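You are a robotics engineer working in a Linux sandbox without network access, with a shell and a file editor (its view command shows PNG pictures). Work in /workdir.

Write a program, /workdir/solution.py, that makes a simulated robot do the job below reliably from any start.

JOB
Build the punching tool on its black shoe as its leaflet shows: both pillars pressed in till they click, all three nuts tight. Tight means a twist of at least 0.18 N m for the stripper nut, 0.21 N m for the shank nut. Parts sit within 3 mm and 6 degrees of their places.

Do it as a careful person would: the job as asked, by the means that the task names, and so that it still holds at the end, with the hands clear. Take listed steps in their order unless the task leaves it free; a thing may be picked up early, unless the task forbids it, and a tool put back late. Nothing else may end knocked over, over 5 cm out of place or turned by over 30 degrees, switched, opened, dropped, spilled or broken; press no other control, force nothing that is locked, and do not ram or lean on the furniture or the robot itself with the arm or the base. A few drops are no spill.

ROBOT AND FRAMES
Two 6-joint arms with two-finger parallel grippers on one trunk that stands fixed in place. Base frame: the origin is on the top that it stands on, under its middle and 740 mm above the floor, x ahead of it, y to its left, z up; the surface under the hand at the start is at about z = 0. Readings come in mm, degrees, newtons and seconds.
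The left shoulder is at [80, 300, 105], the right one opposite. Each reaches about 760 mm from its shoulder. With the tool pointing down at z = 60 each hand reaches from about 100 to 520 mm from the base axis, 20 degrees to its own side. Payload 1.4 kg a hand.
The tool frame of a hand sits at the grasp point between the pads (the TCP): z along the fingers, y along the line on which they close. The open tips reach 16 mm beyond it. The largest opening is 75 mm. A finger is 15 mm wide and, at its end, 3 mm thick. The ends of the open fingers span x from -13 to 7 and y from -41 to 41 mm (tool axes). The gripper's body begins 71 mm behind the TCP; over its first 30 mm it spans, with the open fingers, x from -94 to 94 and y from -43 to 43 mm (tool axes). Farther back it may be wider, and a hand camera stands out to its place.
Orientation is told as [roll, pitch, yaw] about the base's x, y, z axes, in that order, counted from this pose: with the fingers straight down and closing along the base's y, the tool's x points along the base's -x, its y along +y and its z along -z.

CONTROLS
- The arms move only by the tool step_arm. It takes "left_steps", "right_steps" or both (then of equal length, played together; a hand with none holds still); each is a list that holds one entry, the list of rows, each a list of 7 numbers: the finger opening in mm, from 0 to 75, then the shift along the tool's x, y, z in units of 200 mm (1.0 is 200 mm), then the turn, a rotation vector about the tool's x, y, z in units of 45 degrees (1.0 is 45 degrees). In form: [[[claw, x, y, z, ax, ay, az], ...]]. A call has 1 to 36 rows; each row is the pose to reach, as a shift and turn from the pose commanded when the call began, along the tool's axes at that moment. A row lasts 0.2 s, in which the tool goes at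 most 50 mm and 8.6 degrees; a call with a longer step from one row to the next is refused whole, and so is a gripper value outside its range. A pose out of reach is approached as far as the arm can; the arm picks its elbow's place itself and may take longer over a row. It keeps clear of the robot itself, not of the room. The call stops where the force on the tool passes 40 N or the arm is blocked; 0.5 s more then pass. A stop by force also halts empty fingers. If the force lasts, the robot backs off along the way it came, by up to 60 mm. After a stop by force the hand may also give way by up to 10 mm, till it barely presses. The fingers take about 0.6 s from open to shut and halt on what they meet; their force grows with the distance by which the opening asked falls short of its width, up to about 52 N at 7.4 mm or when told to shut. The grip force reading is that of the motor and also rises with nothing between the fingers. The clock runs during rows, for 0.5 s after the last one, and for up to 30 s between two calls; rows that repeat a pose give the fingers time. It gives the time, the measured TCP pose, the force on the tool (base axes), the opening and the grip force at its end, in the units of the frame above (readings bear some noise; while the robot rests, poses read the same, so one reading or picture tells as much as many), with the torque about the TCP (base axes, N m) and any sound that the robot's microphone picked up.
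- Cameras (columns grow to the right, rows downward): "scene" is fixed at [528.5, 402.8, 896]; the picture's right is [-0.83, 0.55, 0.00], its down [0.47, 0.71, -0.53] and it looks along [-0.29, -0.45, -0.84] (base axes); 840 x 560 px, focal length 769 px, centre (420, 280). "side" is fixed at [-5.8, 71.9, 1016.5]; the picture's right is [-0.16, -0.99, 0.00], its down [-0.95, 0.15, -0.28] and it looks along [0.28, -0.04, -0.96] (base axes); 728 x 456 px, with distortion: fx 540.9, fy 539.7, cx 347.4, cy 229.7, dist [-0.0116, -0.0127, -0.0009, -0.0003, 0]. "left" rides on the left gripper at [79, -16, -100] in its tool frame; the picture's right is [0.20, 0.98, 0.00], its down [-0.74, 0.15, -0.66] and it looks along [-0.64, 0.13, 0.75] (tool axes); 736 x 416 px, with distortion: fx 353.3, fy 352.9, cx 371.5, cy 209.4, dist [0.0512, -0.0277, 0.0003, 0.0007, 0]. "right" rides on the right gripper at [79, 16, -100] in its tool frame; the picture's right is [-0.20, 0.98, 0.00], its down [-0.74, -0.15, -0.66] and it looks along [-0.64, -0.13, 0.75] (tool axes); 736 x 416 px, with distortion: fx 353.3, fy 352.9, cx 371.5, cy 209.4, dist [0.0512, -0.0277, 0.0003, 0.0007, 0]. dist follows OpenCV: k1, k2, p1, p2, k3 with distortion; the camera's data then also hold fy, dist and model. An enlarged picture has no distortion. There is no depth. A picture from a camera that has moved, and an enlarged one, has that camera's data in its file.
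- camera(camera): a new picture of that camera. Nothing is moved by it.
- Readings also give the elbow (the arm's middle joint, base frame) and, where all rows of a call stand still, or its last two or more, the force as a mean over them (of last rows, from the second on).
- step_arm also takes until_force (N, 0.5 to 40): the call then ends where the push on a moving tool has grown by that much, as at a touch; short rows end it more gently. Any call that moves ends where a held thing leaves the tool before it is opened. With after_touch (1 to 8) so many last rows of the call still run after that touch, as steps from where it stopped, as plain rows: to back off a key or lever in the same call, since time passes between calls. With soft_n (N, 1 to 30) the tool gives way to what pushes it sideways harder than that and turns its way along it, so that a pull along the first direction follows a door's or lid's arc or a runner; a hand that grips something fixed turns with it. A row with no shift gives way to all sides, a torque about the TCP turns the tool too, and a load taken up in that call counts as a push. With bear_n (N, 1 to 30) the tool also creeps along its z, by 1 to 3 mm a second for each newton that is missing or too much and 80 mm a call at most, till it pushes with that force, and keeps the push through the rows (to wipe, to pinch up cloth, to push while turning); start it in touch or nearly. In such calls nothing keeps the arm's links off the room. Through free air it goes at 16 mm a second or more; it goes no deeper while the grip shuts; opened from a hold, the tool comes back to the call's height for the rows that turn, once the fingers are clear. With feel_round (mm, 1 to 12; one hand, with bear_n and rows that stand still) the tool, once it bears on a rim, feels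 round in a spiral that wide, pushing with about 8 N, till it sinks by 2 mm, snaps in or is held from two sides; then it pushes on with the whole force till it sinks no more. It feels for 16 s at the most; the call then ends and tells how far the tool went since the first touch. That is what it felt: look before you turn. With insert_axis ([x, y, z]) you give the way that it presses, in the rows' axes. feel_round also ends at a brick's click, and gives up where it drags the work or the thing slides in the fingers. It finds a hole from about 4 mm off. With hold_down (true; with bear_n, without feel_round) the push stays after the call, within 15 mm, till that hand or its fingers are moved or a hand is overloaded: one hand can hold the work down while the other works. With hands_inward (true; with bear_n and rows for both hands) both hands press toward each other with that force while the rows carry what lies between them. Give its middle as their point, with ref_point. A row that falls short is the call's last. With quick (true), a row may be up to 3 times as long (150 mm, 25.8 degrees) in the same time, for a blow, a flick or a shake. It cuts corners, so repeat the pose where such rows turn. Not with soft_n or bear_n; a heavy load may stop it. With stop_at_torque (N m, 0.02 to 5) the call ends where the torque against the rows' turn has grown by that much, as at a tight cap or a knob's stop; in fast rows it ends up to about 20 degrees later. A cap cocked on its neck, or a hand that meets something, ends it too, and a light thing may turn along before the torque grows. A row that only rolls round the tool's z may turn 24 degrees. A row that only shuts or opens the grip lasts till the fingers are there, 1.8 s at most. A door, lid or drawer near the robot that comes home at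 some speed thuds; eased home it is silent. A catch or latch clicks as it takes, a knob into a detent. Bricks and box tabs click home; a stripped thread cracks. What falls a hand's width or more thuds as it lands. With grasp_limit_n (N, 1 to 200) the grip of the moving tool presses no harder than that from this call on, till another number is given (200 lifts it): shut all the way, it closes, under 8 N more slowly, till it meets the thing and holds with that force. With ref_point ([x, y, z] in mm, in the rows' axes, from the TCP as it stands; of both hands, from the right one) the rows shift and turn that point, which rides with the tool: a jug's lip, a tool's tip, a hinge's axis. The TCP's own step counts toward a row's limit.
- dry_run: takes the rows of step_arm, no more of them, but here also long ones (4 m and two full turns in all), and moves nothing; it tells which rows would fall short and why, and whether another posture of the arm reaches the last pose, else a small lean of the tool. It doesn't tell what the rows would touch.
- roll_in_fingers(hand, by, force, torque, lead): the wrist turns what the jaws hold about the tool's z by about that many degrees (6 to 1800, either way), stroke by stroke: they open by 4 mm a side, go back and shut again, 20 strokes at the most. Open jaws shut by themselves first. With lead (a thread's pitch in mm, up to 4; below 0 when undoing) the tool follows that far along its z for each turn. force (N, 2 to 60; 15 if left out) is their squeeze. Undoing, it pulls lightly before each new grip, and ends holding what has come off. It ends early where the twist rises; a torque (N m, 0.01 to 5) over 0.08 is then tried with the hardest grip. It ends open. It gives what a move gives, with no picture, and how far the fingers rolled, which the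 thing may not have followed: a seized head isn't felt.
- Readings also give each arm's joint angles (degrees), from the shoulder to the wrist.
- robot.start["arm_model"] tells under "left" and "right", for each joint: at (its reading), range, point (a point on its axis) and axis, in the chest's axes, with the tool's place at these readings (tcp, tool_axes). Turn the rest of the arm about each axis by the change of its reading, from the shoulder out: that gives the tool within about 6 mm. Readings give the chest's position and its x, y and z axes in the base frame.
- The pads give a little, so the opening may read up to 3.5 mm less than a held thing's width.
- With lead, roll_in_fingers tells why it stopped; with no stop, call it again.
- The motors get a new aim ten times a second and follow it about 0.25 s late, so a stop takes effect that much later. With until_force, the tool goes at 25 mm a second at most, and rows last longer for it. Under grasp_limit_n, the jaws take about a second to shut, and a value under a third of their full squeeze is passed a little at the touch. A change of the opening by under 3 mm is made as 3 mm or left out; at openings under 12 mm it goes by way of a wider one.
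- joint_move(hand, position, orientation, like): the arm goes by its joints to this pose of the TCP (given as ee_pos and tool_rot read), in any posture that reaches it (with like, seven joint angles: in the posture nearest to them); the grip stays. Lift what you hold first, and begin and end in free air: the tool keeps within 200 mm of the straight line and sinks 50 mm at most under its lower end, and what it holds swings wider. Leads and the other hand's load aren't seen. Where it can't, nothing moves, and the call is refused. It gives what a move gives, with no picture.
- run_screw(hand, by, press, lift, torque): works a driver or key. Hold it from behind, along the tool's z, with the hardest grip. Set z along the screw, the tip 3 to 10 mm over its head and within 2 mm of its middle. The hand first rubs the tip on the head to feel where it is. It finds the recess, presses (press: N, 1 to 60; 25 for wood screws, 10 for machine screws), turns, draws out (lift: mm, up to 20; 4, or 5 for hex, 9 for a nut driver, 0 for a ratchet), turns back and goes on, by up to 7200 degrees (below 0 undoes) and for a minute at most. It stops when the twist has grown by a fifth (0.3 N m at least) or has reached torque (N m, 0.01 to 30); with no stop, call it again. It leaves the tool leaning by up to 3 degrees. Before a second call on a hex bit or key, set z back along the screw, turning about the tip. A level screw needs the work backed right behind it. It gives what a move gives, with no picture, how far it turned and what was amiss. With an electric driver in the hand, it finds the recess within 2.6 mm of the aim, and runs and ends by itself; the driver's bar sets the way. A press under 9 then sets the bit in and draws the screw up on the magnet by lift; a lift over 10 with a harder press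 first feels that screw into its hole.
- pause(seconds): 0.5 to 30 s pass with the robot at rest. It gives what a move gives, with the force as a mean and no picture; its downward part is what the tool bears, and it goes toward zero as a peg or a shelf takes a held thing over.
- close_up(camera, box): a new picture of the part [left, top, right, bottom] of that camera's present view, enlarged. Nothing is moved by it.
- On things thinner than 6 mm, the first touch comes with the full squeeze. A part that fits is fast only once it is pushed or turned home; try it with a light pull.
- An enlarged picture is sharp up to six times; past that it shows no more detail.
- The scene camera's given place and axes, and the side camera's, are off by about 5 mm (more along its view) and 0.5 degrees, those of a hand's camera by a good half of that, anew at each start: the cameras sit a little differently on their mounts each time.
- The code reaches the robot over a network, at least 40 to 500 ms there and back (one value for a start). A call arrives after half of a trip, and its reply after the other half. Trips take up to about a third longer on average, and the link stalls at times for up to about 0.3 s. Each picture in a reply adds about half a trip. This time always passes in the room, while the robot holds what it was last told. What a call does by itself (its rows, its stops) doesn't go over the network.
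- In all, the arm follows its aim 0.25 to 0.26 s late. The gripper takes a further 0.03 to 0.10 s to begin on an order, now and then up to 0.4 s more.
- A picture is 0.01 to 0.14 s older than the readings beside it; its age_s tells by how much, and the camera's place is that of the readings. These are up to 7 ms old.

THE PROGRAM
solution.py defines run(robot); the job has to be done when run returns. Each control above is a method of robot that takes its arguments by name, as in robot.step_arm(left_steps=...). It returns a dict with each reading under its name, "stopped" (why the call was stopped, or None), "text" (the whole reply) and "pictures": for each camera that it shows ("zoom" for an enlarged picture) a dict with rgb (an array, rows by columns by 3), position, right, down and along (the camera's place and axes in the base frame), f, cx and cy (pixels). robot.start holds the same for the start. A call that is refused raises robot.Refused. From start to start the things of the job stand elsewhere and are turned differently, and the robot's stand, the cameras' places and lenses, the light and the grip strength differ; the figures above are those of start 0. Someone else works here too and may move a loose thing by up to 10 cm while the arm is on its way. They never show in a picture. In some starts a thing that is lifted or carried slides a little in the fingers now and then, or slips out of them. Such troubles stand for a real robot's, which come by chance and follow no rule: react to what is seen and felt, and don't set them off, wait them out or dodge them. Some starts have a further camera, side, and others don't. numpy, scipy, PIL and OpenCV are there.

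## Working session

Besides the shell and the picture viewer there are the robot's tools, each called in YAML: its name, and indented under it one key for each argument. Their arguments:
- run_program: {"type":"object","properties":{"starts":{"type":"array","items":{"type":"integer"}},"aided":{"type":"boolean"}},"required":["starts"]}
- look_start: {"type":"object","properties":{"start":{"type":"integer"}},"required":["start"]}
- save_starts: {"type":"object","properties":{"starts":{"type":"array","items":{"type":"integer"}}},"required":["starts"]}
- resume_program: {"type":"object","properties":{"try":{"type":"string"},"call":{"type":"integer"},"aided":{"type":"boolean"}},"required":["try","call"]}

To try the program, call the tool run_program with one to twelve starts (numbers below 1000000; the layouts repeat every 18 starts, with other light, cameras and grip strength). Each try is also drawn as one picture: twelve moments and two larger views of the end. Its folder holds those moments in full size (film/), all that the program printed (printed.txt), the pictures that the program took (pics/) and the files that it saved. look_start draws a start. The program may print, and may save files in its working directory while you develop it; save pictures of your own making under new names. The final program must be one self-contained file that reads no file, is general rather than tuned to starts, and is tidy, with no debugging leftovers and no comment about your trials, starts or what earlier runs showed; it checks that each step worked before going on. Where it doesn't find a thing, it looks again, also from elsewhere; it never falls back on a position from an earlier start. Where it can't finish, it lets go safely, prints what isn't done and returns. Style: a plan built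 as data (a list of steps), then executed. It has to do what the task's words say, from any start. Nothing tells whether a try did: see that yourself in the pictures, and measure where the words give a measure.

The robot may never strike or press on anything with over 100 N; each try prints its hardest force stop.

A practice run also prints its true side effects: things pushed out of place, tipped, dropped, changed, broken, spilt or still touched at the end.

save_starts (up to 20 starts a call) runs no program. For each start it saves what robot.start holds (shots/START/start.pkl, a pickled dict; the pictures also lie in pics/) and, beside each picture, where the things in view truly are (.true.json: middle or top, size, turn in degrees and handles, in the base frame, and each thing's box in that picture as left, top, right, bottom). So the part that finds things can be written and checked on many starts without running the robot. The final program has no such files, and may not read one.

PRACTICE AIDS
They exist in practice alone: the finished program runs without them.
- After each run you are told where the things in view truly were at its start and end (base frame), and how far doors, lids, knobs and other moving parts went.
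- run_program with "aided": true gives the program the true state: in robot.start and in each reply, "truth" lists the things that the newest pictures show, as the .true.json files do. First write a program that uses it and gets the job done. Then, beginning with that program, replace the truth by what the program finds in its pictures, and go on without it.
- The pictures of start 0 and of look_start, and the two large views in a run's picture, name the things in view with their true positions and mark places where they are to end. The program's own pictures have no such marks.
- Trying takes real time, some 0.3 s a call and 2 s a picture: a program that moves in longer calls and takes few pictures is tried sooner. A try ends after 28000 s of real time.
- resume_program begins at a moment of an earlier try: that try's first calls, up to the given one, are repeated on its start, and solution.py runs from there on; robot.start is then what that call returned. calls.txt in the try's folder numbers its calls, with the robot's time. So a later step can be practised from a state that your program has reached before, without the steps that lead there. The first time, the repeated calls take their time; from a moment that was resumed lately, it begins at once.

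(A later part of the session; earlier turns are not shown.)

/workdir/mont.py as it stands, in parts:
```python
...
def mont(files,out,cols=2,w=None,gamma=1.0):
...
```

View /workdir/pics/leaf.png

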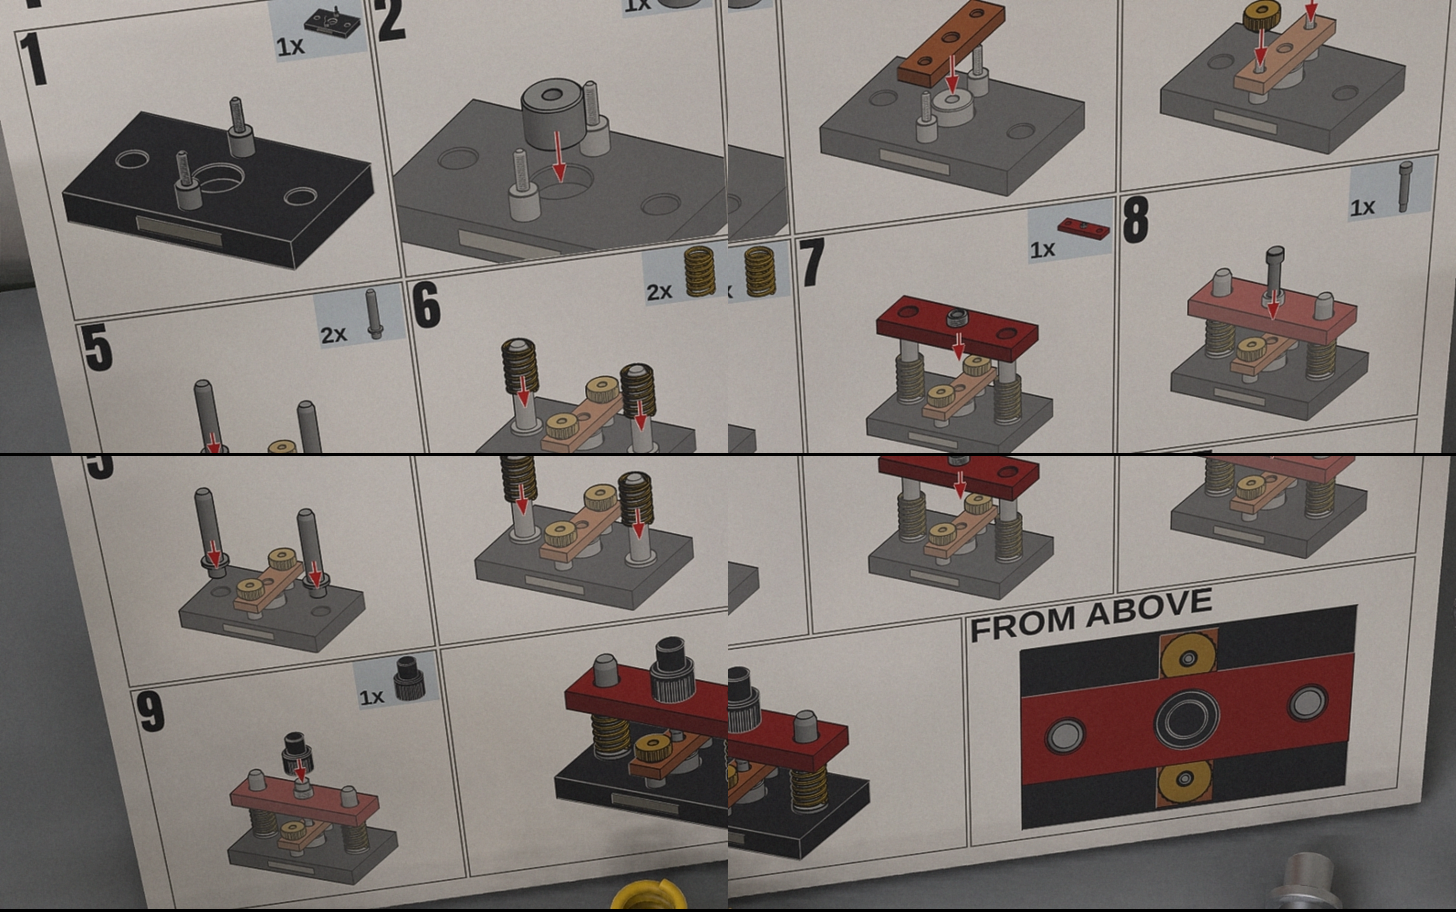

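run_program:
  starts: [110,112,113,114,115,116,117,104,106,107]

```text
start 110: the program ran to its end; ended at 1003 s after 675 calls; force stops 0; side effects: none; picture: runs/055_start110/film.png
truly, at the start (base frame, mm): die shoe middle [217.0, 88.0, 28.0], turned 106.0 degrees; die spring middle [347.0, -73.0, 22.0], turned -74.0 degrees; die spring middle [315.0, 206.0, 22.0], turned 25.0 degrees; round die middle [348.0, 50.0, 11.0], turned 76.0 degrees; stripper bar middle [440.0, -64.0, 5.0], turned 4.0 degrees; punch plate middle [373.0, -275.0, 13.0], turned 91.0 degrees; round punch middle [400.0, 145.0, 37.0], turned -90.0 degrees; guide pillar middle [325.0, -155.0, 11.0], turned -147.0 degrees; stripper nut middle [462.0, -291.0, 7.0], turned 10.0 degrees; guide pillar middle [426.0, 60.0, 11.0], turned -130.0 degrees; stripper nut middle [443.0, -178.0, 7.0], turned -179.0 degrees; shank nut middle [57.0, -143.0, 15.0], turned 28.0 degrees; round stone middle [384.0, 322.0, 10.0], turned -90.0 degrees; hexagon stone middle [386.0, 378.0, 9.0], turned -76.0 degrees; small round stone middle [332.0, 350.0, 9.0], turned -90.0 degrees; hexagon stone middle [278.0, 320.0, 9.0], turned -50.0 degrees
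truly, at the end (base frame, mm): die shoe middle [217.0, 88.0, 28.0], turned 106.0 degrees; die spring middle [201.0, 140.0, 46.0], turned -59.0 degrees; die spring middle [232.0, 35.0, 46.0], turned -5.0 degrees; round die middle [218.0, 88.0, 21.0], turned 32.0 degrees; stripper bar middle [217.0, 87.0, 39.0], turned -74.0 degrees; punch plate middle [217.0, 88.0, 81.0], turned 106.0 degrees; round punch middle [217.0, 87.0, 72.0], turned -137.0 degrees; guide pillar middle [233.0, 35.0, 55.0], turned -60.0 degrees; stripper nut middle [246.0, 96.0, 51.0], turned 51.0 degrees; guide pillar middle [202.0, 140.0, 55.0], turned 75.0 degrees; stripper nut middle [188.0, 79.0, 51.0], turned -156.0 degrees; shank nut middle [217.0, 88.0, 107.0], turned 145.0 degrees; hexagon stone middle [271.0, 324.0, 9.0], turned -54.0 degrees; square stone middle [280.0, 380.0, 9.0], turned -70.0 degrees; small round stone middle [332.0, 350.0, 9.0], turned -90.0 degrees; round stone middle [384.0, 322.0, 10.0], turned -90.0 degrees
The punching tool is built.

start 112: the program ran to its end; ended at 1147 s after 733 calls; force stops 0; side effects: none; picture: runs/055_start112/film.png
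truly, at the start (base frame, mm): die shoe middle [324.0, -172.0, 28.0], turned -89.0 degrees; die spring middle [473.0, 90.0, 22.0], turned -54.0 degrees; die spring middle [215.0, -190.0, 22.0], turned -120.0 degrees; round die middle [341.0, 153.0, 11.0], turned 73.0 degrees; stripper bar middle [270.0, -318.0, 5.0], turned 172.0 degrees; punch plate middle [176.0, -421.0, 13.0], turned -69.0 degrees; round punch middle [400.0, 45.0, 37.0], turned -90.0 degrees; guide pillar middle [431.0, -28.0, 11.0], turned -144.0 degrees; stripper nut middle [417.0, -160.0, 7.0], turned -113.0 degrees; guide pillar middle [249.0, 60.0, 11.0], turned -86.0 degrees; stripper nut middle [425.0, -227.0, 7.0], turned 93.0 degrees; shank nut middle [378.0, -431.0, 15.0], turned 151.0 degrees; hexagon stone middle [386.0, 278.0, 9.0], turned -76.0 degrees; round stone middle [384.0, 222.0, 10.0], turned -90.0 degrees; small round stone middle [332.0, 250.0, 9.0], turned -90.0 degrees; square stone middle [280.0, 280.0, 9.0], turned -70.0 degrees
truly, at the end (base frame, mm): die shoe middle [324.0, -172.0, 28.0], turned -89.0 degrees; die spring middle [325.0, -228.0, 46.0], turned -96.0 degrees; die spring middle [323.0, -117.0, 46.0], turned -104.0 degrees; stripper bar middle [324.0, -172.0, 39.0], turned -89.0 degrees; punch plate middle [324.0, -172.0, 81.0], turned -89.0 degrees; round punch middle [324.0, -172.0, 72.0], turned -106.0 degrees; guide pillar middle [323.0, -117.0, 55.0], turned 152.0 degrees; stripper nut middle [354.0, -172.0, 51.0], turned -118.0 degrees; guide pillar middle [325.0, -227.0, 55.0], turned -103.0 degrees; stripper nut middle [294.0, -173.0, 51.0], turned 75.0 degrees; shank nut middle [324.0, -172.0, 107.0], turned 125.0 degrees; square stone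 middle [280.0, 280.0, 9.0], turned -70.0 degrees; hexagon stone middle [278.0, 220.0, 9.0], turned -50.0 degrees; small round stone middle [332.0, 250.0, 9.0], turned -90.0 degrees; hexagon stone middle [386.0, 278.0, 9.0], turned -76.0 degrees; round stone middle [384.0, 222.0, 10.0], turned -90.0 degrees
stand the first pillar in its bore: the pillar has slipped out of the fingers
The punching tool is built.

start 113: the program ran to its end; ended at 1248 s after 695 calls; force stops 0; side effects: none; picture: runs/055_start113/film.png
truly, at the start (base frame, mm): die shoe middle [282.0, 30.0, 28.0], turned 175.0 degrees; die spring middle [206.0, 138.0, 22.0], turned 8.0 degrees; die spring middle [199.0, 229.0, 22.0], turned 56.0 degrees; round die middle [469.0, -41.0, 11.0], turned 43.0 degrees; stripper bar middle [453.0, -257.0, 5.0], turned 179.0 degrees; punch plate middle [339.0, -158.0, 13.0], turned -38.0 degrees; round punch middle [400.0, 245.0, 37.0], turned -90.0 degrees; guide pillar middle [325.0, 192.0, 11.0], turned -105.0 degrees; stripper nut middle [399.0, -4.0, 7.0], turned -80.0 degrees; guide pillar middle [427.0, 48.0, 11.0], turned 177.0 degrees; stripper nut middle [460.0, 16.0, 7.0], turned 5.0 degrees; shank nut middle [91.0, -140.0, 15.0], turned -3.0 degrees; round stone middle [384.0, 422.0, 10.0], turned -90.0 degrees; small round stone middle [332.0, 450.0, 9.0], turned -90.0 degrees; hexagon stone middle [278.0, 420.0, 9.0], turned -50.0 degrees; hexagon stone middle [386.0, 478.0, 9.0], turned -76.0 degrees
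truly, at the end (base frame, mm): die shoe middle [282.0, 30.0, 28.0], turned 175.0 degrees; die spring middle [227.0, 34.0, 46.0], turned 168.0 degrees; die spring middle [337.0, 25.0, 46.0], turned 65.0 degrees; round die middle [282.0, 30.0, 21.0], turned 68.0 degrees; stripper bar middle [282.0, 29.0, 39.0], turned 175.0 degrees; punch plate middle [282.0, 30.0, 81.0], turned -6.0 degrees; round punch middle [282.0, 30.0, 72.0], turned -142.0 degrees; guide pillar middle [227.0, 34.0, 55.0], turned 71.0 degrees; stripper nut middle [279.0, 0.0, 51.0], turned -94.0 degrees; guide pillar middle [337.0, 25.0, 55.0], turned -65.0 degrees; stripper nut middle [285.0, 60.0, 51.0], turned 7.0 degrees; shank nut middle [282.0, 30.0, 107.0], turned -92.0 degrees; hexagon stone middle [278.0, 420.0, 9.0], turned -50.0 degrees; small round stone middle [332.0, 450.0, 9.0], turned -90.0 degrees; round stone middle [384.0, 422.0, 10.0], turned -90.0 degrees; hexagon stone middle [386.0, 478.0, 9.0], turned -76.0 degrees
The punching tool is built.

start 114: the program ran to its end; ended at 1289 s after 843 calls; force stops 0; side effects: none; picture: runs/055_start114/film.png
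truly, at the start (base frame, mm): die shoe middle [273.0, -194.0, 28.0], turned -89.0 degrees; die spring middle [307.0, 8.0, 22.0], turned -6.0 degrees; die spring middle [118.0, -154.0, 22.0], turned -71.0 degrees; round die middle [204.0, -64.0, 11.0], turned -74.0 degrees; stripper bar middle [402.0, -411.0, 5.0], turned -124.0 degrees; punch plate middle [179.0, -359.0, 13.0], turned -85.0 degrees; round punch middle [350.0, 45.0, 37.0], turned -90.0 degrees; guide pillar middle [404.0, -130.0, 11.0], turned -18.0 degrees; stripper nut middle [309.0, -392.0, 7.0], turned 7.0 degrees; guide pillar middle [396.0, 93.0, 11.0], turned 87.0 degrees; stripper nut middle [251.0, -58.0, 7.0], turned 171.0 degrees; shank nut middle [249.0, -425.0, 15.0], turned 25.0 degrees; round stone middle [334.0, 222.0, 10.0], turned -90.0 degrees; necklace leaflet middle [559.0, 440.0, 133.0], turned -90.0 degrees; punching tool leaflet middle [559.0, -150.0, 133.0], turned -90.0 degrees; hexagon stone middle [228.0, 220.0, 9.0], turned -50.0 degrees
truly, at the end (base frame, mm): die shoe middle [273.0, -194.0, 28.0], turned -89.0 degrees; die spring middle [274.0, -250.0, 46.0], turned -35.0 degrees; die spring middle [272.0, -139.0, 46.0], turned -24.0 degrees; round die middle [273.0, -194.0, 21.0], turned 137.0 degrees; stripper bar middle [273.0, -194.0, 39.0], turned -89.0 degrees; punch plate middle [273.0, -194.0, 81.0], turned 91.0 degrees; round punch middle [273.0, -194.0, 72.0], turned -104.0 degrees; guide pillar middle [274.0, -249.0, 55.0], turned -122.0 degrees; stripper nut middle [303.0, -193.0, 51.0], turned 59.0 degrees; guide pillar middle [271.0, -139.0, 55.0], turned -179.0 degrees; stripper nut middle [243.0, -195.0, 51.0], turned 106.0 degrees; shank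 nut middle [273.0, -194.0, 107.0], turned 7.0 degrees; round stone middle [334.0, 222.0, 10.0], turned -90.0 degrees; necklace leaflet middle [559.0, 440.0, 133.0], turned -90.0 degrees; punching tool leaflet middle [559.0, -150.0, 133.0], turned -90.0 degrees
put on the second stripper nut: the stripper nut has slipped out of the fingers
drop the punch through the plate: the fingers missed the punch
drop the punch through the plate: the fingers missed the punch
put on the shank nut: the shank nut has slipped out of the fingers
The punching tool is built.

start 115: the program ran to its end; ended at 1405 s after 847 calls; force stops 0; side effects: none; picture: runs/055_start115/film.png
truly, at the start (base frame, mm): die shoe middle [179.0, 35.0, 28.0], turned -5.0 degrees; die spring middle [332.0, 62.0, 22.0], turned -141.0 degrees; die spring middle [277.0, 264.0, 22.0], turned -126.0 degrees; round die middle [293.0, -22.0, 11.0], turned -81.0 degrees; stripper bar middle [323.0, -381.0, 5.0], turned 121.0 degrees; punch plate middle [309.0, -208.0, 13.0], turned 100.0 degrees; round punch middle [400.0, 145.0, 37.0], turned -90.0 degrees; guide pillar middle [436.0, 153.0, 11.0], turned -92.0 degrees; stripper nut middle [417.0, -103.0, 7.0], turned -108.0 degrees; guide pillar middle [336.0, 249.0, 11.0], turned 8.0 degrees; stripper nut middle [135.0, -197.0, 7.0], turned -138.0 degrees; shank nut middle [89.0, -134.0, 15.0], turned 129.0 degrees; round stone middle [384.0, 322.0, 10.0], turned -90.0 degrees; hexagon stone middle [386.0, 378.0, 9.0], turned -76.0 degrees; small round stone middle [332.0, 350.0, 9.0], turned -90.0 degrees; hexagon stone middle [278.0, 320.0, 9.0], turned -50.0 degrees
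truly, at the end (base frame, mm): die shoe middle [179.0, 35.0, 28.0], turned -5.0 degrees; die spring middle [123.0, 40.0, 46.0], turned 21.0 degrees; die spring middle [234.0, 30.0, 46.0], turned -176.0 degrees; round die middle [179.0, 35.0, 21.0], turned -26.0 degrees; stripper bar middle [179.0, 35.0, 39.0], turned 175.0 degrees; punch plate middle [179.0, 35.0, 81.0], turned 175.0 degrees; round punch middle [179.0, 35.0, 72.0], turned -125.0 degrees; guide pillar middle [124.0, 40.0, 55.0], turned -82.0 degrees; stripper nut middle [176.0, 5.0, 51.0], turned -122.0 degrees; guide pillar middle [234.0, 31.0, 55.0], turned -47.0 degrees; stripper nut middle [181.0, 65.0, 51.0], turned -147.0 degrees; shank nut middle [179.0, 35.0, 107.0], turned -56.0 degrees; square stone middle [280.0, 380.0, 9.0], turned -70.0 degrees; hexagon stone middle [278.0, 320.0, 9.0], turned -50.0 degrees; small round stone middle [332.0, 350.0, 9.0], turned -90.0 degrees; round stone middle [384.0, 322.0, 10.0], turned -90.0 degrees
lay the stripper bar on the studs: the fingers missed the stripper bar
The punching tool is built.

start 116: the program ran to its end; ended at 1180 s after 744 calls; force stops 0; side effects: none; picture: runs/055_start116/film.png
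truly, at the start (base frame, mm): die shoe middle [179.0, -61.0, 28.0], turned 167.0 degrees; die spring middle [93.0, 140.0, 22.0], turned 170.0 degrees; die spring middle [347.0, 89.0, 22.0], turned 7.0 degrees; round die middle [385.0, 13.0, 11.0], turned 112.0 degrees; stripper bar middle [308.0, -41.0, 5.0], turned 179.0 degrees; punch plate middle [268.0, -247.0, 13.0], turned -49.0 degrees; round punch middle [400.0, 145.0, 37.0], turned -90.0 degrees; guide pillar middle [388.0, -51.0, 11.0], turned -138.0 degrees; stripper nut middle [149.0, -333.0, 7.0], turned 104.0 degrees; guide pillar middle [278.0, 136.0, 11.0], turned 92.0 degrees; stripper nut middle [461.0, -247.0, 7.0], turned 16.0 degrees; shank nut middle [492.0, -318.0, 15.0], turned 19.0 degrees; round stone middle [384.0, 322.0, 10.0], turned -90.0 degrees; hexagon stone middle [386.0, 378.0, 9.0], turned -76.0 degrees; small round stone middle [332.0, 350.0, 9.0], turned -90.0 degrees; hexagon stone middle [278.0, 320.0, 9.0], turned -50.0 degrees
truly, at the end (base frame, mm): die shoe middle [179.0, -61.0, 28.0], turned 166.0 degrees; die spring middle [125.0, -47.0, 46.0], turned -144.0 degrees; die spring middle [233.0, -74.0, 46.0], turned -157.0 degrees; round die middle [179.0, -61.0, 21.0], turned 144.0 degrees; stripper bar middle [179.0, -61.0, 39.0], turned 166.0 degrees; punch plate middle [179.0, -61.0, 81.0], turned -14.0 degrees; round punch middle [179.0, -60.0, 72.0], turned -147.0 degrees; guide pillar middle [125.0, -48.0, 55.0], turned 76.0 degrees; stripper nut middle [172.0, -90.0, 51.0], turned 68.0 degrees; guide pillar middle [232.0, -73.0, 55.0], turned 47.0 degrees; stripper nut middle [186.0, -31.0, 51.0], turned 55.0 degrees; shank nut middle [179.0, -61.0, 107.0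], turned -95.0 degrees; square stone middle [280.0, 380.0, 9.0], turned -70.0 degrees; hexagon stone middle [278.0, 320.0, 9.0], turned -50.0 degrees; small round stone middle [332.0, 350.0, 9.0], turned -90.0 degrees; hexagon stone middle [386.0, 378.0, 9.0], turned -76.0 degrees
The punching tool is built.

start 117: the program ran to its end; ended at 1050 s after 716 calls; force stops 0; side effects: none; picture: runs/055_start117/film.png
truly, at the start (base frame, mm): die shoe middle [200.0, -8.0, 28.0], turned 87.0 degrees; die spring middle [347.0, -41.0, 22.0], turned 172.0 degrees; die spring middle [437.0, 158.0, 22.0], turned 15.0 degrees; round die middle [449.0, 264.0, 11.0], turned 133.0 degrees; stripper bar middle [338.0, -186.0, 5.0], turned 154.0 degrees; punch plate middle [190.0, -195.0, 13.0], turned 20.0 degrees; round punch middle [350.0, 145.0, 37.0], turned -90.0 degrees; guide pillar middle [169.0, 151.0, 11.0], turned -138.0 degrees; stripper nut middle [290.0, -77.0, 7.0], turned -13.0 degrees; guide pillar middle [358.0, 260.0, 11.0], turned 34.0 degrees; stripper nut middle [220.0, -284.0, 7.0], turned 62.0 degrees; shank nut middle [262.0, -439.0, 15.0], turned -95.0 degrees; round stone middle [334.0, 322.0, 10.0], turned -90.0 degrees; hexagon stone middle [336.0, 378.0, 9.0], turned -76.0 degrees; small round stone middle [282.0, 350.0, 9.0], turned -90.0 degrees; hexagon stone middle [228.0, 320.0, 9.0], turned -50.0 degrees
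truly, at the end (base frame, mm): die shoe middle [200.0, -8.0, 28.0], turned 87.0 degrees; die spring middle [197.0, -62.0, 46.0], turned 169.0 degrees; die spring middle [203.0, 47.0, 46.0], turned -18.0 degrees; round die middle [200.0, -8.0, 21.0], turned 57.0 degrees; stripper bar middle [200.0, -8.0, 39.0], turned -94.0 degrees; punch plate middle [200.0, -8.0, 81.0], turned 86.0 degrees; round punch middle [200.0, -8.0, 72.0], turned -107.0 degrees; guide pillar middle [203.0, 47.0, 55.0], turned 73.0 degrees; stripper nut middle [230.0, -10.0, 51.0], turned -25.0 degrees; guide pillar middle [197.0, -63.0, 55.0], turned -74.0 degrees; stripper nut middle [170.0, -6.0, 51.0], turned 97.0 degrees; shank nut middle [200.0, -8.0, 107.0], turned -76.0 degrees; square stone middle [230.0, 380.0, 9.0], turned -70.0 degrees; hexagon stone middle [228.0, 320.0, 9.0], turned -50.0 degrees; small round stone middle [282.0, 350.0, 9.0], turned -90.0 degrees; round stone middle [334.0, 322.0, 10.0], turned -90.0 degrees
stand the first pillar in its bore: the right hand has no room to hold the pillar
The punching tool is built.

start 104: the program ran to its end; ended at 1182 s after 786 calls; force stops 0; side effects: none; picture: runs/055_start104/film.png
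truly, at the start (base frame, mm): die shoe middle [330.0, -50.0, 28.0], turned -90.0 degrees; die spring middle [469.0, 74.0, 22.0], turned 147.0 degrees; die spring middle [120.0, -108.0, 22.0], turned -10.0 degrees; round die middle [153.0, -46.0, 11.0], turned -81.0 degrees; stripper bar middle [221.0, -17.0, 5.0], turned 15.0 degrees; punch plate middle [377.0, -231.0, 13.0], turned -94.0 degrees; round punch middle [400.0, 145.0, 37.0], turned -90.0 degrees; guide pillar middle [150.0, 6.0, 20.0], turned 91.0 degrees; stripper nut middle [407.0, 19.0, 7.0], turned 133.0 degrees; guide pillar middle [166.0, 184.0, 11.0], turned 67.0 degrees; stripper nut middle [311.0, -337.0, 7.0], turned -179.0 degrees; shank nut middle [260.0, -198.0, 15.0], turned 44.0 degrees; round stone middle [384.0, 322.0, 10.0], turned -90.0 degrees; hexagon stone middle [386.0, 378.0, 9.0], turned -76.0 degrees; small round stone middle [332.0, 350.0, 9.0], turned -90.0 degrees; hexagon stone middle [278.0, 320.0, 9.0], turned -50.0 degrees
truly, at the end (base frame, mm): die shoe middle [330.0, -50.0, 28.0], turned -90.0 degrees; die spring middle [330.0, -106.0, 46.0], turned 102.0 degrees; die spring middle [330.0, 5.0, 46.0], turned -174.0 degrees; round die middle [330.0, -50.0, 21.0], turned -111.0 degrees; stripper bar middle [330.0, -50.0, 39.0], turned -91.0 degrees; punch plate middle [330.0, -50.0, 81.0], turned -90.0 degrees; round punch middle [330.0, -50.0, 72.0], turned 15.0 degrees; guide pillar middle [330.0, 5.0, 55.0], turned -165.0 degrees; stripper nut middle [360.0, -50.0, 51.0], turned 108.0 degrees; guide pillar middle [330.0, -105.0, 55.0], turned -166.0 degrees; stripper nut middle [300.0, -50.0, 51.0], turned -156.0 degrees; shank nut middle [330.0, -50.0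, 107.0], turned 142.0 degrees; square stone middle [280.0, 380.0, 9.0], turned -70.0 degrees; hexagon stone middle [278.0, 320.0, 9.0], turned -50.0 degrees; small round stone middle [332.0, 350.0, 9.0], turned -90.0 degrees; round stone middle [384.0, 322.0, 10.0], turned -90.0 degrees
The punching tool is built.

start 106: the program ran to its end; ended at 1087 s after 717 calls; force stops 0; side effects: none; picture: runs/055_start106/film.png
truly, at the start (base frame, mm): die shoe middle [340.0, -19.0, 28.0], turned 134.0 degrees; die spring middle [394.0, 294.0, 22.0], turned -177.0 degrees; die spring middle [114.0, 207.0, 22.0], turned 88.0 degrees; round die middle [276.0, 136.0, 11.0], turned 115.0 degrees; stripper bar middle [205.0, -46.0, 5.0], turned -34.0 degrees; punch plate middle [141.0, -147.0, 13.0], turned 13.0 degrees; round punch middle [350.0, 145.0, 37.0], turned -90.0 degrees; guide pillar middle [164.0, 79.0, 11.0], turned 93.0 degrees; stripper nut middle [417.0, -185.0, 7.0], turned -41.0 degrees; guide pillar middle [112.0, 123.0, 11.0], turned 21.0 degrees; stripper nut middle [306.0, -206.0, 7.0], turned 143.0 degrees; shank nut middle [-4.0, -101.0, 15.0], turned -93.0 degrees; round stone middle [334.0, 322.0, 10.0], turned -90.0 degrees; hexagon stone middle [336.0, 378.0, 9.0], turned -76.0 degrees; small round stone middle [282.0, 350.0, 9.0], turned -90.0 degrees; hexagon stone middle [228.0, 320.0, 9.0], turned -50.0 degrees
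truly, at the end (base frame, mm): die shoe middle [340.0, -19.0, 28.0], turned 134.0 degrees; die spring middle [301.0, 20.0, 46.0], turned 152.0 degrees; die spring middle [378.0, -58.0, 46.0], turned 42.0 degrees; round die middle [340.0, -19.0, 21.0], turned 84.0 degrees; stripper bar middle [339.0, -19.0, 39.0], turned -46.0 degrees; punch plate middle [340.0, -19.0, 81.0], turned -46.0 degrees; round punch middle [340.0, -19.0, 72.0], turned -108.0 degrees; guide pillar middle [301.0, 20.0, 55.0], turned -166.0 degrees; stripper nut middle [361.0, 2.0, 51.0], turned -32.0 degrees; guide pillar middle [378.0, -59.0, 55.0], turned -75.0 degrees; stripper nut middle [318.0, -40.0, 51.0], turned 116.0 degrees; shank nut middle [340.0, -19.0, 107.0], turned 176.0 degrees; square stone middle [230.0, 380.0, 9.0], turned -70.0 degrees; hexagon stone middle [228.0, 320.0, 9.0], turned -50.0 degrees; small round stone middle [282.0, 350.0, 9.0], turned -90.0 degrees; hexagon stone middle [336.0, 378.0, 9.0], turned -76.0 degrees
The punching tool is built.

start 107: the program ran to its end; ended at 974 s after 643 calls; force stops 0; side effects: none; picture: runs/055_start107/film.png
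truly, at the start (base frame, mm): die shoe middle [326.0, -230.0, 28.0], turned 179.0 degrees; die spring middle [280.0, 29.0, 22.0], turned 126.0 degrees; die spring middle [410.0, -143.0, 22.0], turned 105.0 degrees; round die middle [301.0, -116.0, 11.0], turned -72.0 degrees; stripper bar middle [327.0, -360.0, 5.0], turned -170.0 degrees; punch plate middle [165.0, -415.0, 13.0], turned 54.0 degrees; round punch middle [400.0, 45.0, 37.0], turned -90.0 degrees; guide pillar middle [222.0, 102.0, 11.0], turned 159.0 degrees; stripper nut middle [433.0, -424.0, 7.0], turned 48.0 degrees; guide pillar middle [440.0, -51.0, 11.0], turned -170.0 degrees; stripper nut middle [397.0, -364.0, 7.0], turned -95.0 degrees; shank nut middle [155.0, -141.0, 15.0], turned 43.0 degrees; hexagon stone middle [386.0, 278.0, 9.0], turned -76.0 degrees; round stone middle [384.0, 222.0, 10.0], turned -90.0 degrees; small round stone middle [332.0, 250.0, 9.0], turned -90.0 degrees; square stone middle [280.0, 280.0, 9.0], turned -70.0 degrees
truly, at the end (base frame, mm): die shoe middle [326.0, -230.0, 28.0], turned 179.0 degrees; die spring middle [271.0, -229.0, 46.0], turned 79.0 degrees; die spring middle [382.0, -231.0, 46.0], turned 57.0 degrees; round die middle [326.0, -230.0, 21.0], turned -104.0 degrees; stripper bar middle [327.0, -230.0, 39.0], turned 179.0 degrees; punch plate middle [326.0, -230.0, 81.0], turned 179.0 degrees; round punch middle [327.0, -231.0, 72.0], turned -121.0 degrees; guide pillar middle [271.0, -229.0, 55.0], turned -122.0 degrees; stripper nut middle [327.0, -200.0, 51.0], turned 53.0 degrees; guide pillar middle [381.0, -231.0, 55.0], turned -105.0 degrees; stripper nut middle [326.0, -260.0, 51.0], turned -83.0 degrees; shank nut middle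 [326.0, -230.0, 107.0], turned -129.0 degrees; square stone middle [280.0, 280.0, 9.0], turned -70.0 degrees; hexagon stone middle [278.0, 220.0, 9.0], turned -50.0 degrees; small round stone middle [332.0, 250.0, 9.0], turned -90.0 degrees; hexagon stone middle [386.0, 278.0, 9.0], turned -76.0 degrees
The punching tool is built.
```

```bash
cd /workdir && mkdir -p keep && cp solution.py keep/v055.py && cp -r src keep/src055 && ls runs/055_start114 runs/055_start114/film && ls runs/055_start114/pics | wc -l && cat mont.py | head -30 && head -5 runs/055_start114/calls.txt
```

```text
runs/055_start114:
calls.txt
film
film.png
pics
printed.txt
solution.py

runs/055_start114/film:
00_0s.png
01_41s.png
02_79s.png
03_135s.png
04_216s.png
05_298s.png
06_413s.png
07_571s.png
08_783s.png
09_969s.png
10_1133s.png
11_1289s.png
312
import sys
from PIL import Image, ImageDraw
import numpy as np
def mont(files,out,cols=2,w=None,gamma=1.0):
    ims=[Image.open(f).convert('RGB') if isinstance(f,str) else Image.fromarray(f) for f in files]
    if w: ims=[m.resize((w,int(m.height*w/m.width))) for m in ims]
    W=max(m.width for m in ims);H=max(m.height for m in ims)
    o=Image.new('RGB',(W*cols,H*((len(ims)+cols-1)//cols)))
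    for i,m in enumerate(ims):
        if gamma!=1: m=Image.fromarray((255*(np.array(m)/255.)**gamma).astype('uint8'))
        if isinstance(files[i],str): ImageDraw.Draw(m).text((3,3),files[i].split('/')[-1],fill=(255,255,0))
        o.paste(m,((i%cols)*W,(i//cols)*H))
    o.save(out)
if __name__=='__main__':
    mont(sys.argv[4:],'/workdir/pics/m.png',int(sys.argv[1]),int(sys.argv[2]) or None,float(sys.argv[3]))
1 0.2 s close_up
2 0.5 s dry_run
3 2.6 s step_arm
4 2.8 s close_up
5 3.2 s dry_run
```

View /workdir/runs/055_start114/film.png

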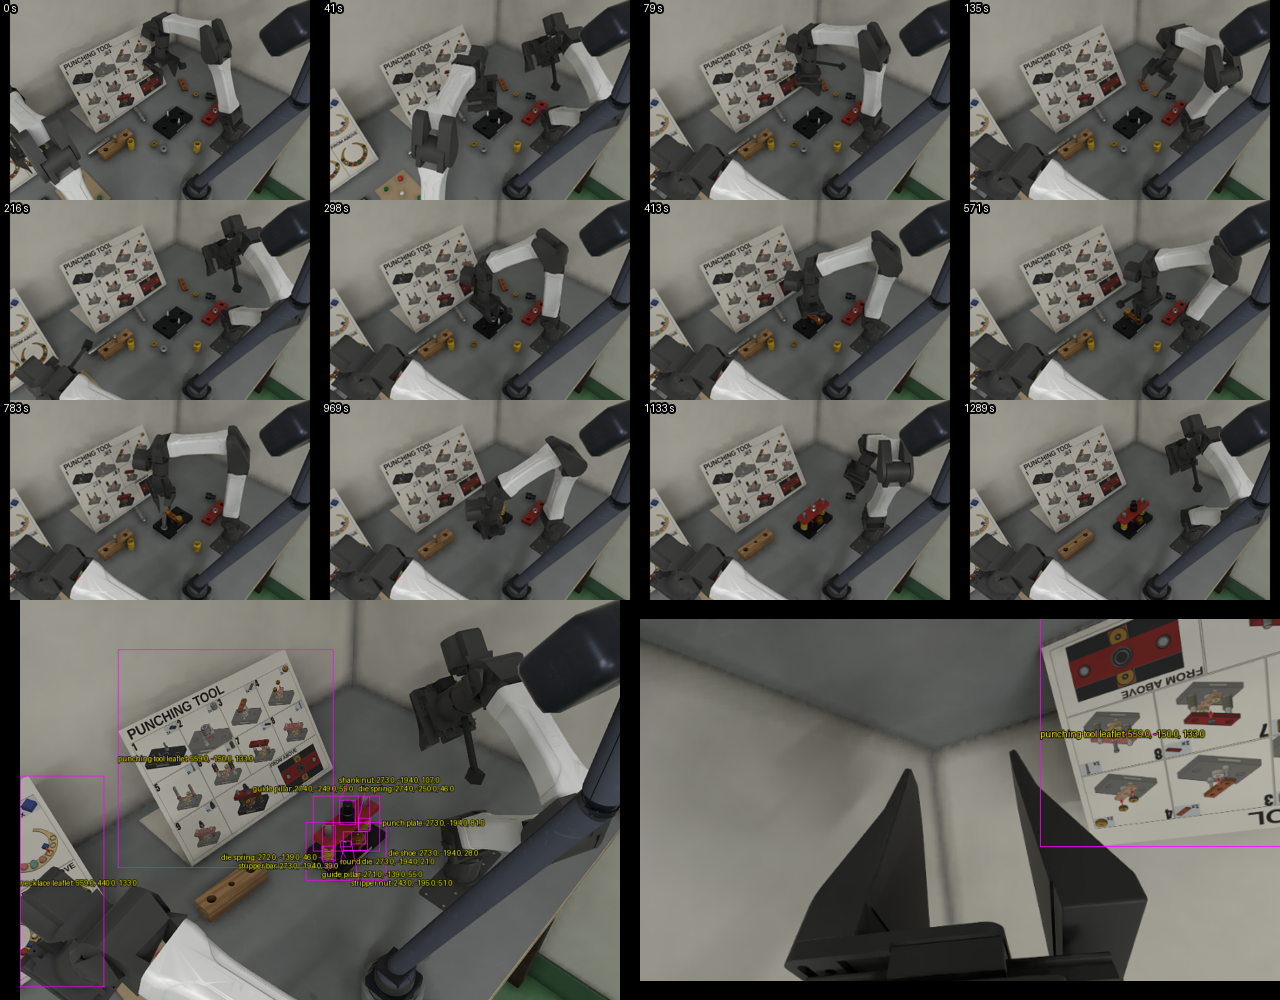

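```bash
cd /workdir && cat > dev/last.sh <<'EOF'
#!/bin/bash
# last.sh run k : k-th last picture of each start
f=(); for d in /workdir/runs/$1_start*; do p=$(ls $d/pics/*.png $d/pics/*.jpg 2>/dev/null | sort -V | tail -$2 | head -1); n=/tmp/${d##*start}.${p##*.}; cp $p $n; f+=($n); done
/workdir/dev/py /workdir/mont.py ${3:-4} ${4:-460} .7 "${f[@]}"
EOF
chmod +x dev/last.sh; ls runs/055_start114/pics | tail -4; dev/last.sh 055 2
```

```text
850_zoom.json
850_zoom.png
855_zoom.json
855_zoom.png
```

View /workdir/pics/m.png

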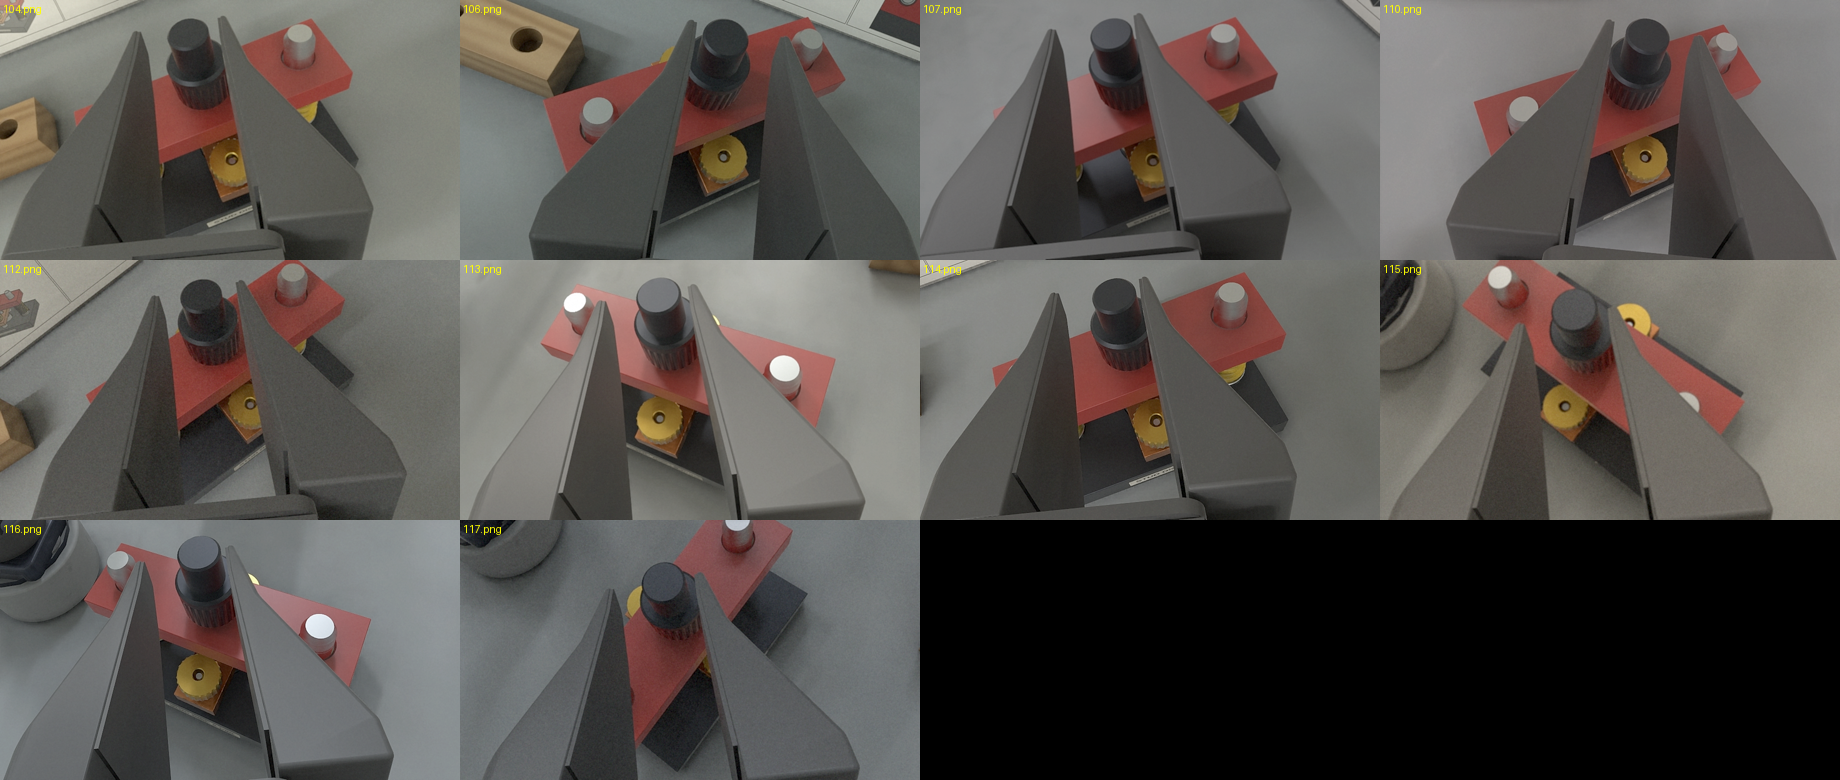

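```bash
cd /workdir && cat > dev/span.sh <<'EOF'
#!/bin/bash
# span.sh run from to cols width [every]
f=(); i=0; for p in $(ls /workdir/runs/$1/pics/*.png | sort -V); do n=$(basename $p); n=$((10#${n%%_*})); if [ $n -ge $2 -a $n -le $3 ]; then [ $((i % ${6:-1})) = 0 ] && f+=($p); i=$((i+1)); fi; done
echo ${#f[@]}; /workdir/dev/py /workdir/mont.py ${4:-5} ${5:-360} .7 "${f[@]}"
EOF
chmod +x dev/span.sh; dev/span.sh 055_start114 640 760 6 310
```

```text
23
```

View /workdir/pics/m.png

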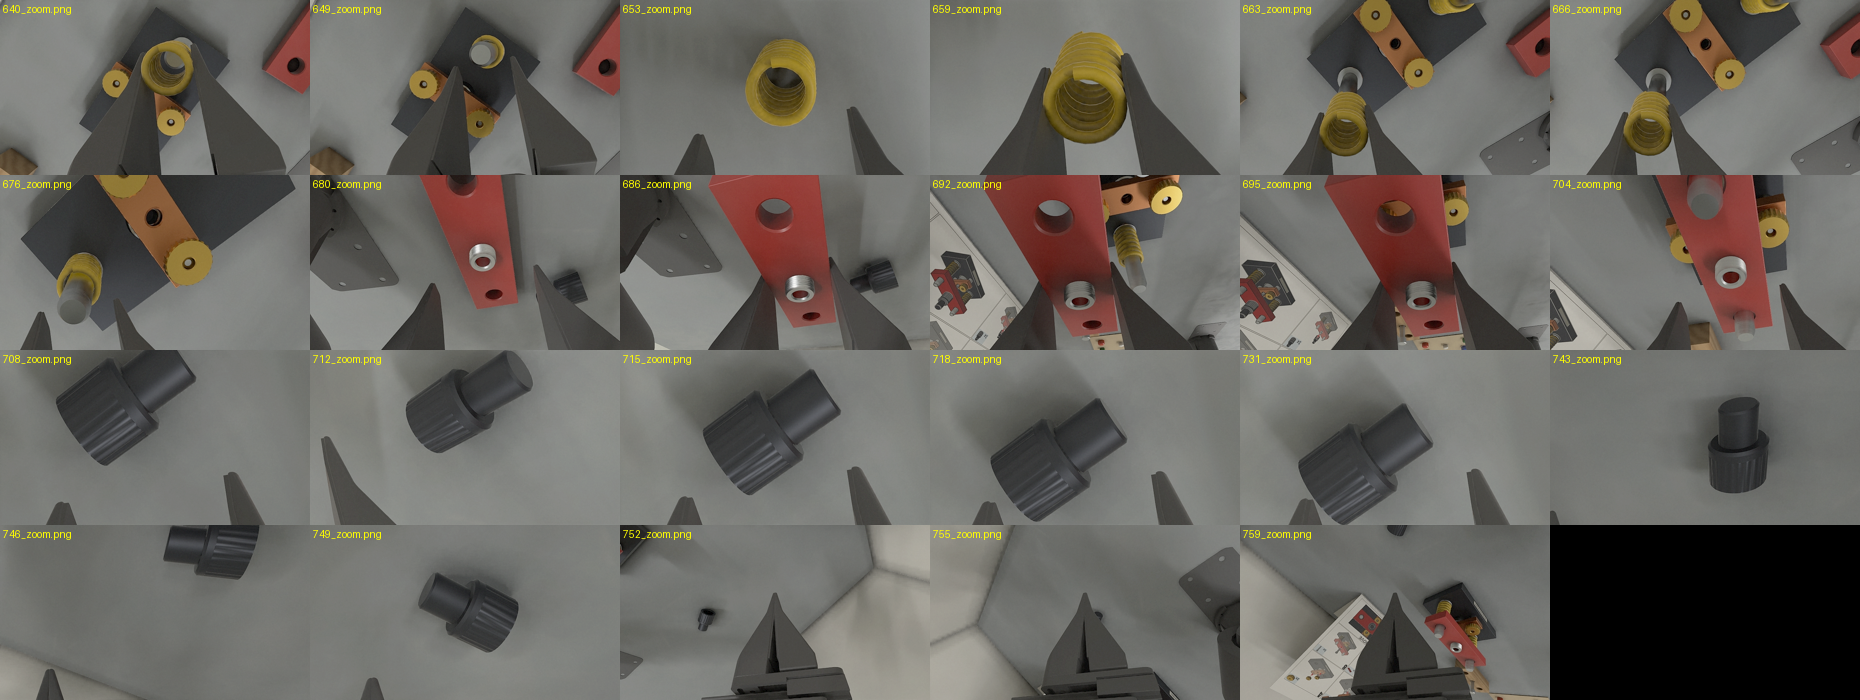

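```bash
cd /workdir && dev/span.sh 055_start114 85 260 8 235
```

```text
43
```

View /workdir/pics/m.png

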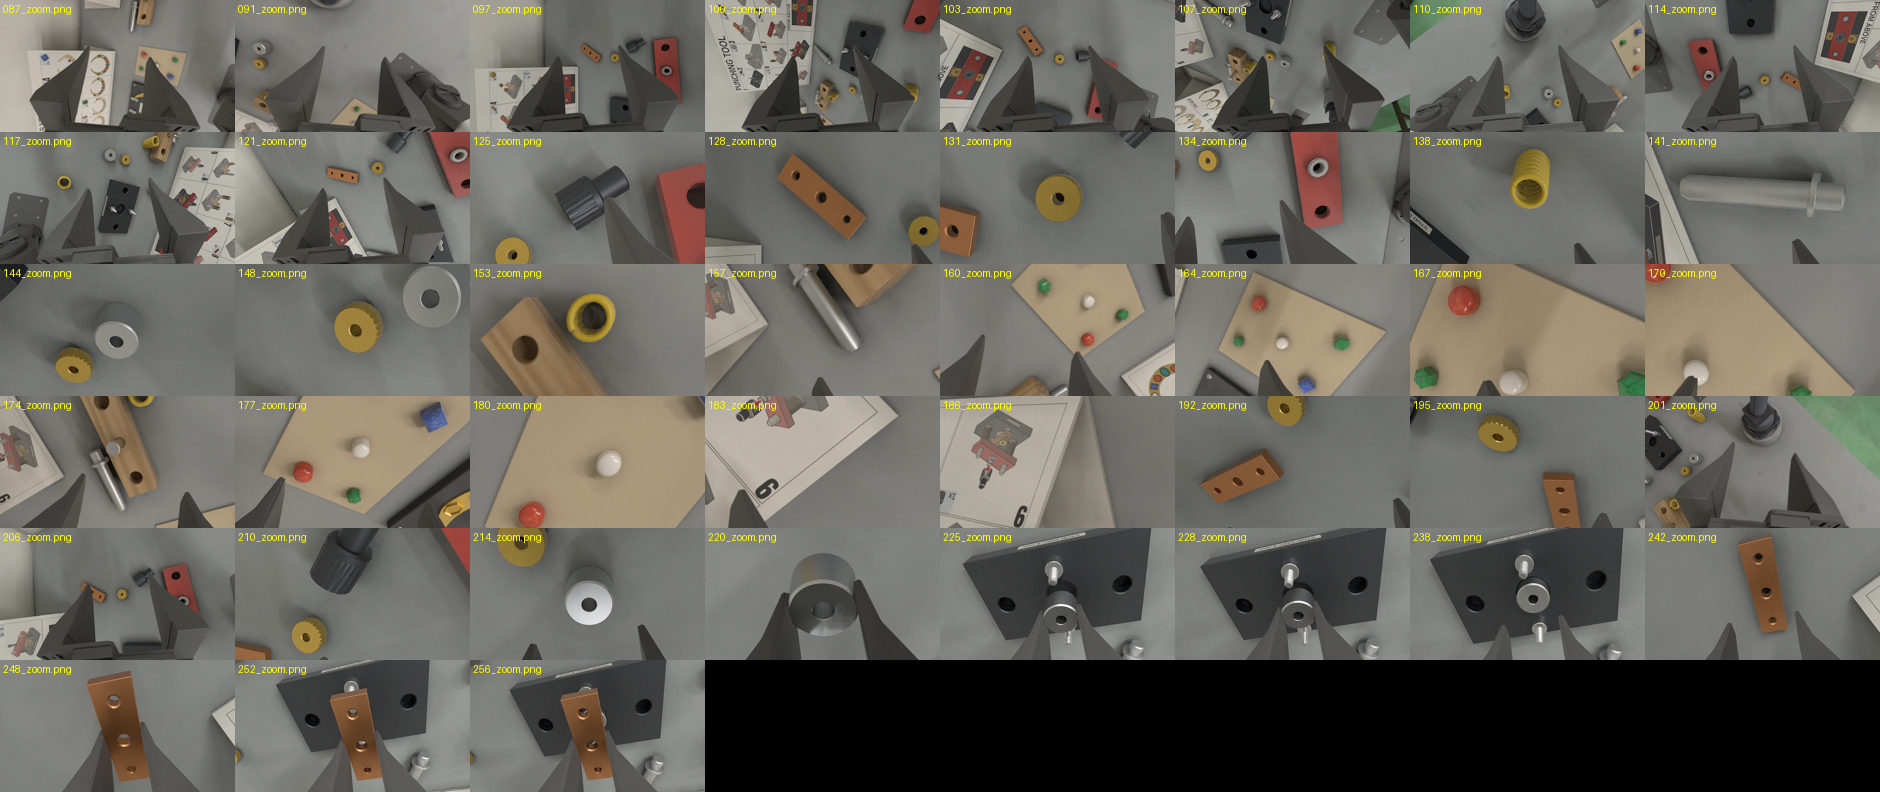

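```bash
cd /workdir && dev/span.sh 055_start115 190 330 8 235; cat dev/lg.sh dev/at.sh; dev/lg.sh 054_start111 462 478 200 | tail -22; awk '/STEP 15/,/STEP 16/' runs/054_start105/log.txt | dev/at.sh | cut -c1-1500
```

```text
29
#!/bin/bash
# usage: lg.sh run from to
awk -v a=$2 -v b=$3 '/^[0-9]+ /{n=$1} n>=a&&n<=b' /workdir/runs/$1/log.txt | sed -E "s/, .insert_axis.: \[[^]]*\]//; s/ step_arm//; s/\{'camera': //; s/ T \[[^]]*\]//; s/ sd \[[^]]*\]//; s/the commanded pose is now the measured one//" | cut -c1-${4:-190}
#!/bin/bash
grep -E "^ *AT|LEG" | awk '{if($1=="LEG") printf "\n%s: ",$0; else {gsub(/[\[\]]/," "); printf "%s,%s,%s%s ",$2,$3,$4,substr($5,1,2)}}'; echo
462 right t 627.3 rows 1 {'quick': True} [352.0, -78.4, 61.1] [3.6, -3.1, 155.1] F [3.0, 2.4, 0.6] w 42.0 0.2  
464 right t 628.5 rows 3  [351.4, -79.4, 79.2] [4.0, -3.3, 156.3] F [-0.9, 0.3, -1.1] w 42.0 0.1  
ck 464 8 t 628.5 real 989
STEP 8 stand the first pillar in its bore
LEG pillar left tilt 68 cost 9.7 seat 28s
466 right t 660.4 rows 27  [202.5, -357.5, 210.6] [-2.5, -36.1, -16.2] F [1.4, 1.6, -0.4] w 42.0 0.0  
467 left t 661.4 rows 1  [212.5, 356.5, 220.1] [0.4, -40.9, 21.5] F [0.3, -0.4, 0.3] w 24.4 0.2  
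469 left t 663.4 rows 7  [331.5, 194.9, 64.1] [-0.7, -26.6, -20.4] F [-0.6, 0.3, 0.7] w 24.4 0.2  
470 close_up 'left', 'box': [184, 7, 554, 216]}
   settle 0.84
LOOK pillar [370.5  187.65  10.45] [ 0.32 -0.53  0.16] True False
471 close_up 'left', 'box': [18, 32, 352, 221]}
   settle 0.83
LOOK rack [360.77  94.16  16.89] [-0.17  3.12  0.09] True False
473 left t 666.0 rows 6  [345.3, 190.2, 18.1] [-0.4, -26.4, -20.2] F [-3.9, 2.4, 3.7] w 24.2 0.1  
474 left t 667.0 rows 1 {'grasp_limit_n': 200} [345.4, 190.1, 17.7] [-0.3, -26.4, -20.2] F [0.4, 0.8, 1.9] w 15.2 55.3  
476 left t 668.2 rows 3  [344.0, 191.9, 57.7] [-0.4, -25.8, -20.0] F [0.3, 1.2, -5.0] w 15.2 55.5  
477 close_up 'left', 'box': [197, 87, 526, 273]}
   fit [-0.15  1.36  0.3 ] [-0.03  0.41 -0.24] sup [(np.float32(0.9), 102)]
   fit [0.06 1.32 0.05] [-0.03  0.54 -0.24] sup [(np.float32(0.9), 102)]
>> ! 8 477 the left hand has no room to hold the pillar mount/attempt/insert/init
478 joint_move left t 669.1 rows 0  [339.9, 192.2, 55.5] [-0.3, -24.7, -20.2] F [2.4, -0.5, -0.6] w 15.2 54.8  

LEG punch left tilt 30 cost 4.1 seat 1s: 0.7,-1.9,60.9fo -0.6,-1.9,60.6fo -1.1,1.2,60.4fo 0.1,0.1,60.fo -5.2,-1.,57.8fe -3.2,1.4,50.1ci -5.,3.2,48.5si -3.6,-0.3,49.2ci -8.3,1.5,47.7si -3.5,-2.,48.9ci -9.6,-0.2,47.2si 0.6,0.2,59.6fo -3.8,-0.5,57.3fe 2.2,5.9,49.2ci -2.6,4.4,48.2si -2.6,0.,48.7ci -6.2,1.5,47.1si -2.9,-0.4,48.5ci -8.5,0.1,46.9si -1.1,1.,58.2fo -2.,0.2,51.9fe -1.5,0.2,48.7ci -5.3,2.4,48.1si -2.9,0.3,48.7ci -8.6,1.,46.9si -3.1,-0.1,48.6ci -11.1,0.2,46.5si -1.,-1.8,58.8fo -2.2,-2.6,50.7fe -10.4,-2.2,48.3si -3.8,-2.8,48.8ci -5.7,-2.5,48.si -3.7,-3.,49.ci -8.,-2.3,47.1si -3.3,-2.9,48.7ci -10.6,-2.6,46.7si -103.2,127.8,-0.3fo -104.3,128.8,-23.fo -108.,126.9,-24.si 
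LEG punch left tilt 60 cost 7.3 seat 0s: -102.8,127.9,4.6fo 0.5,-0.3,60.3fo -1.1,-0.,58.2fo 0.5,-1.,59.3fo -0.4,0.3,57.6fo -0.1,0.1,50.4fe 0.9,-2.7,2.8si 
```

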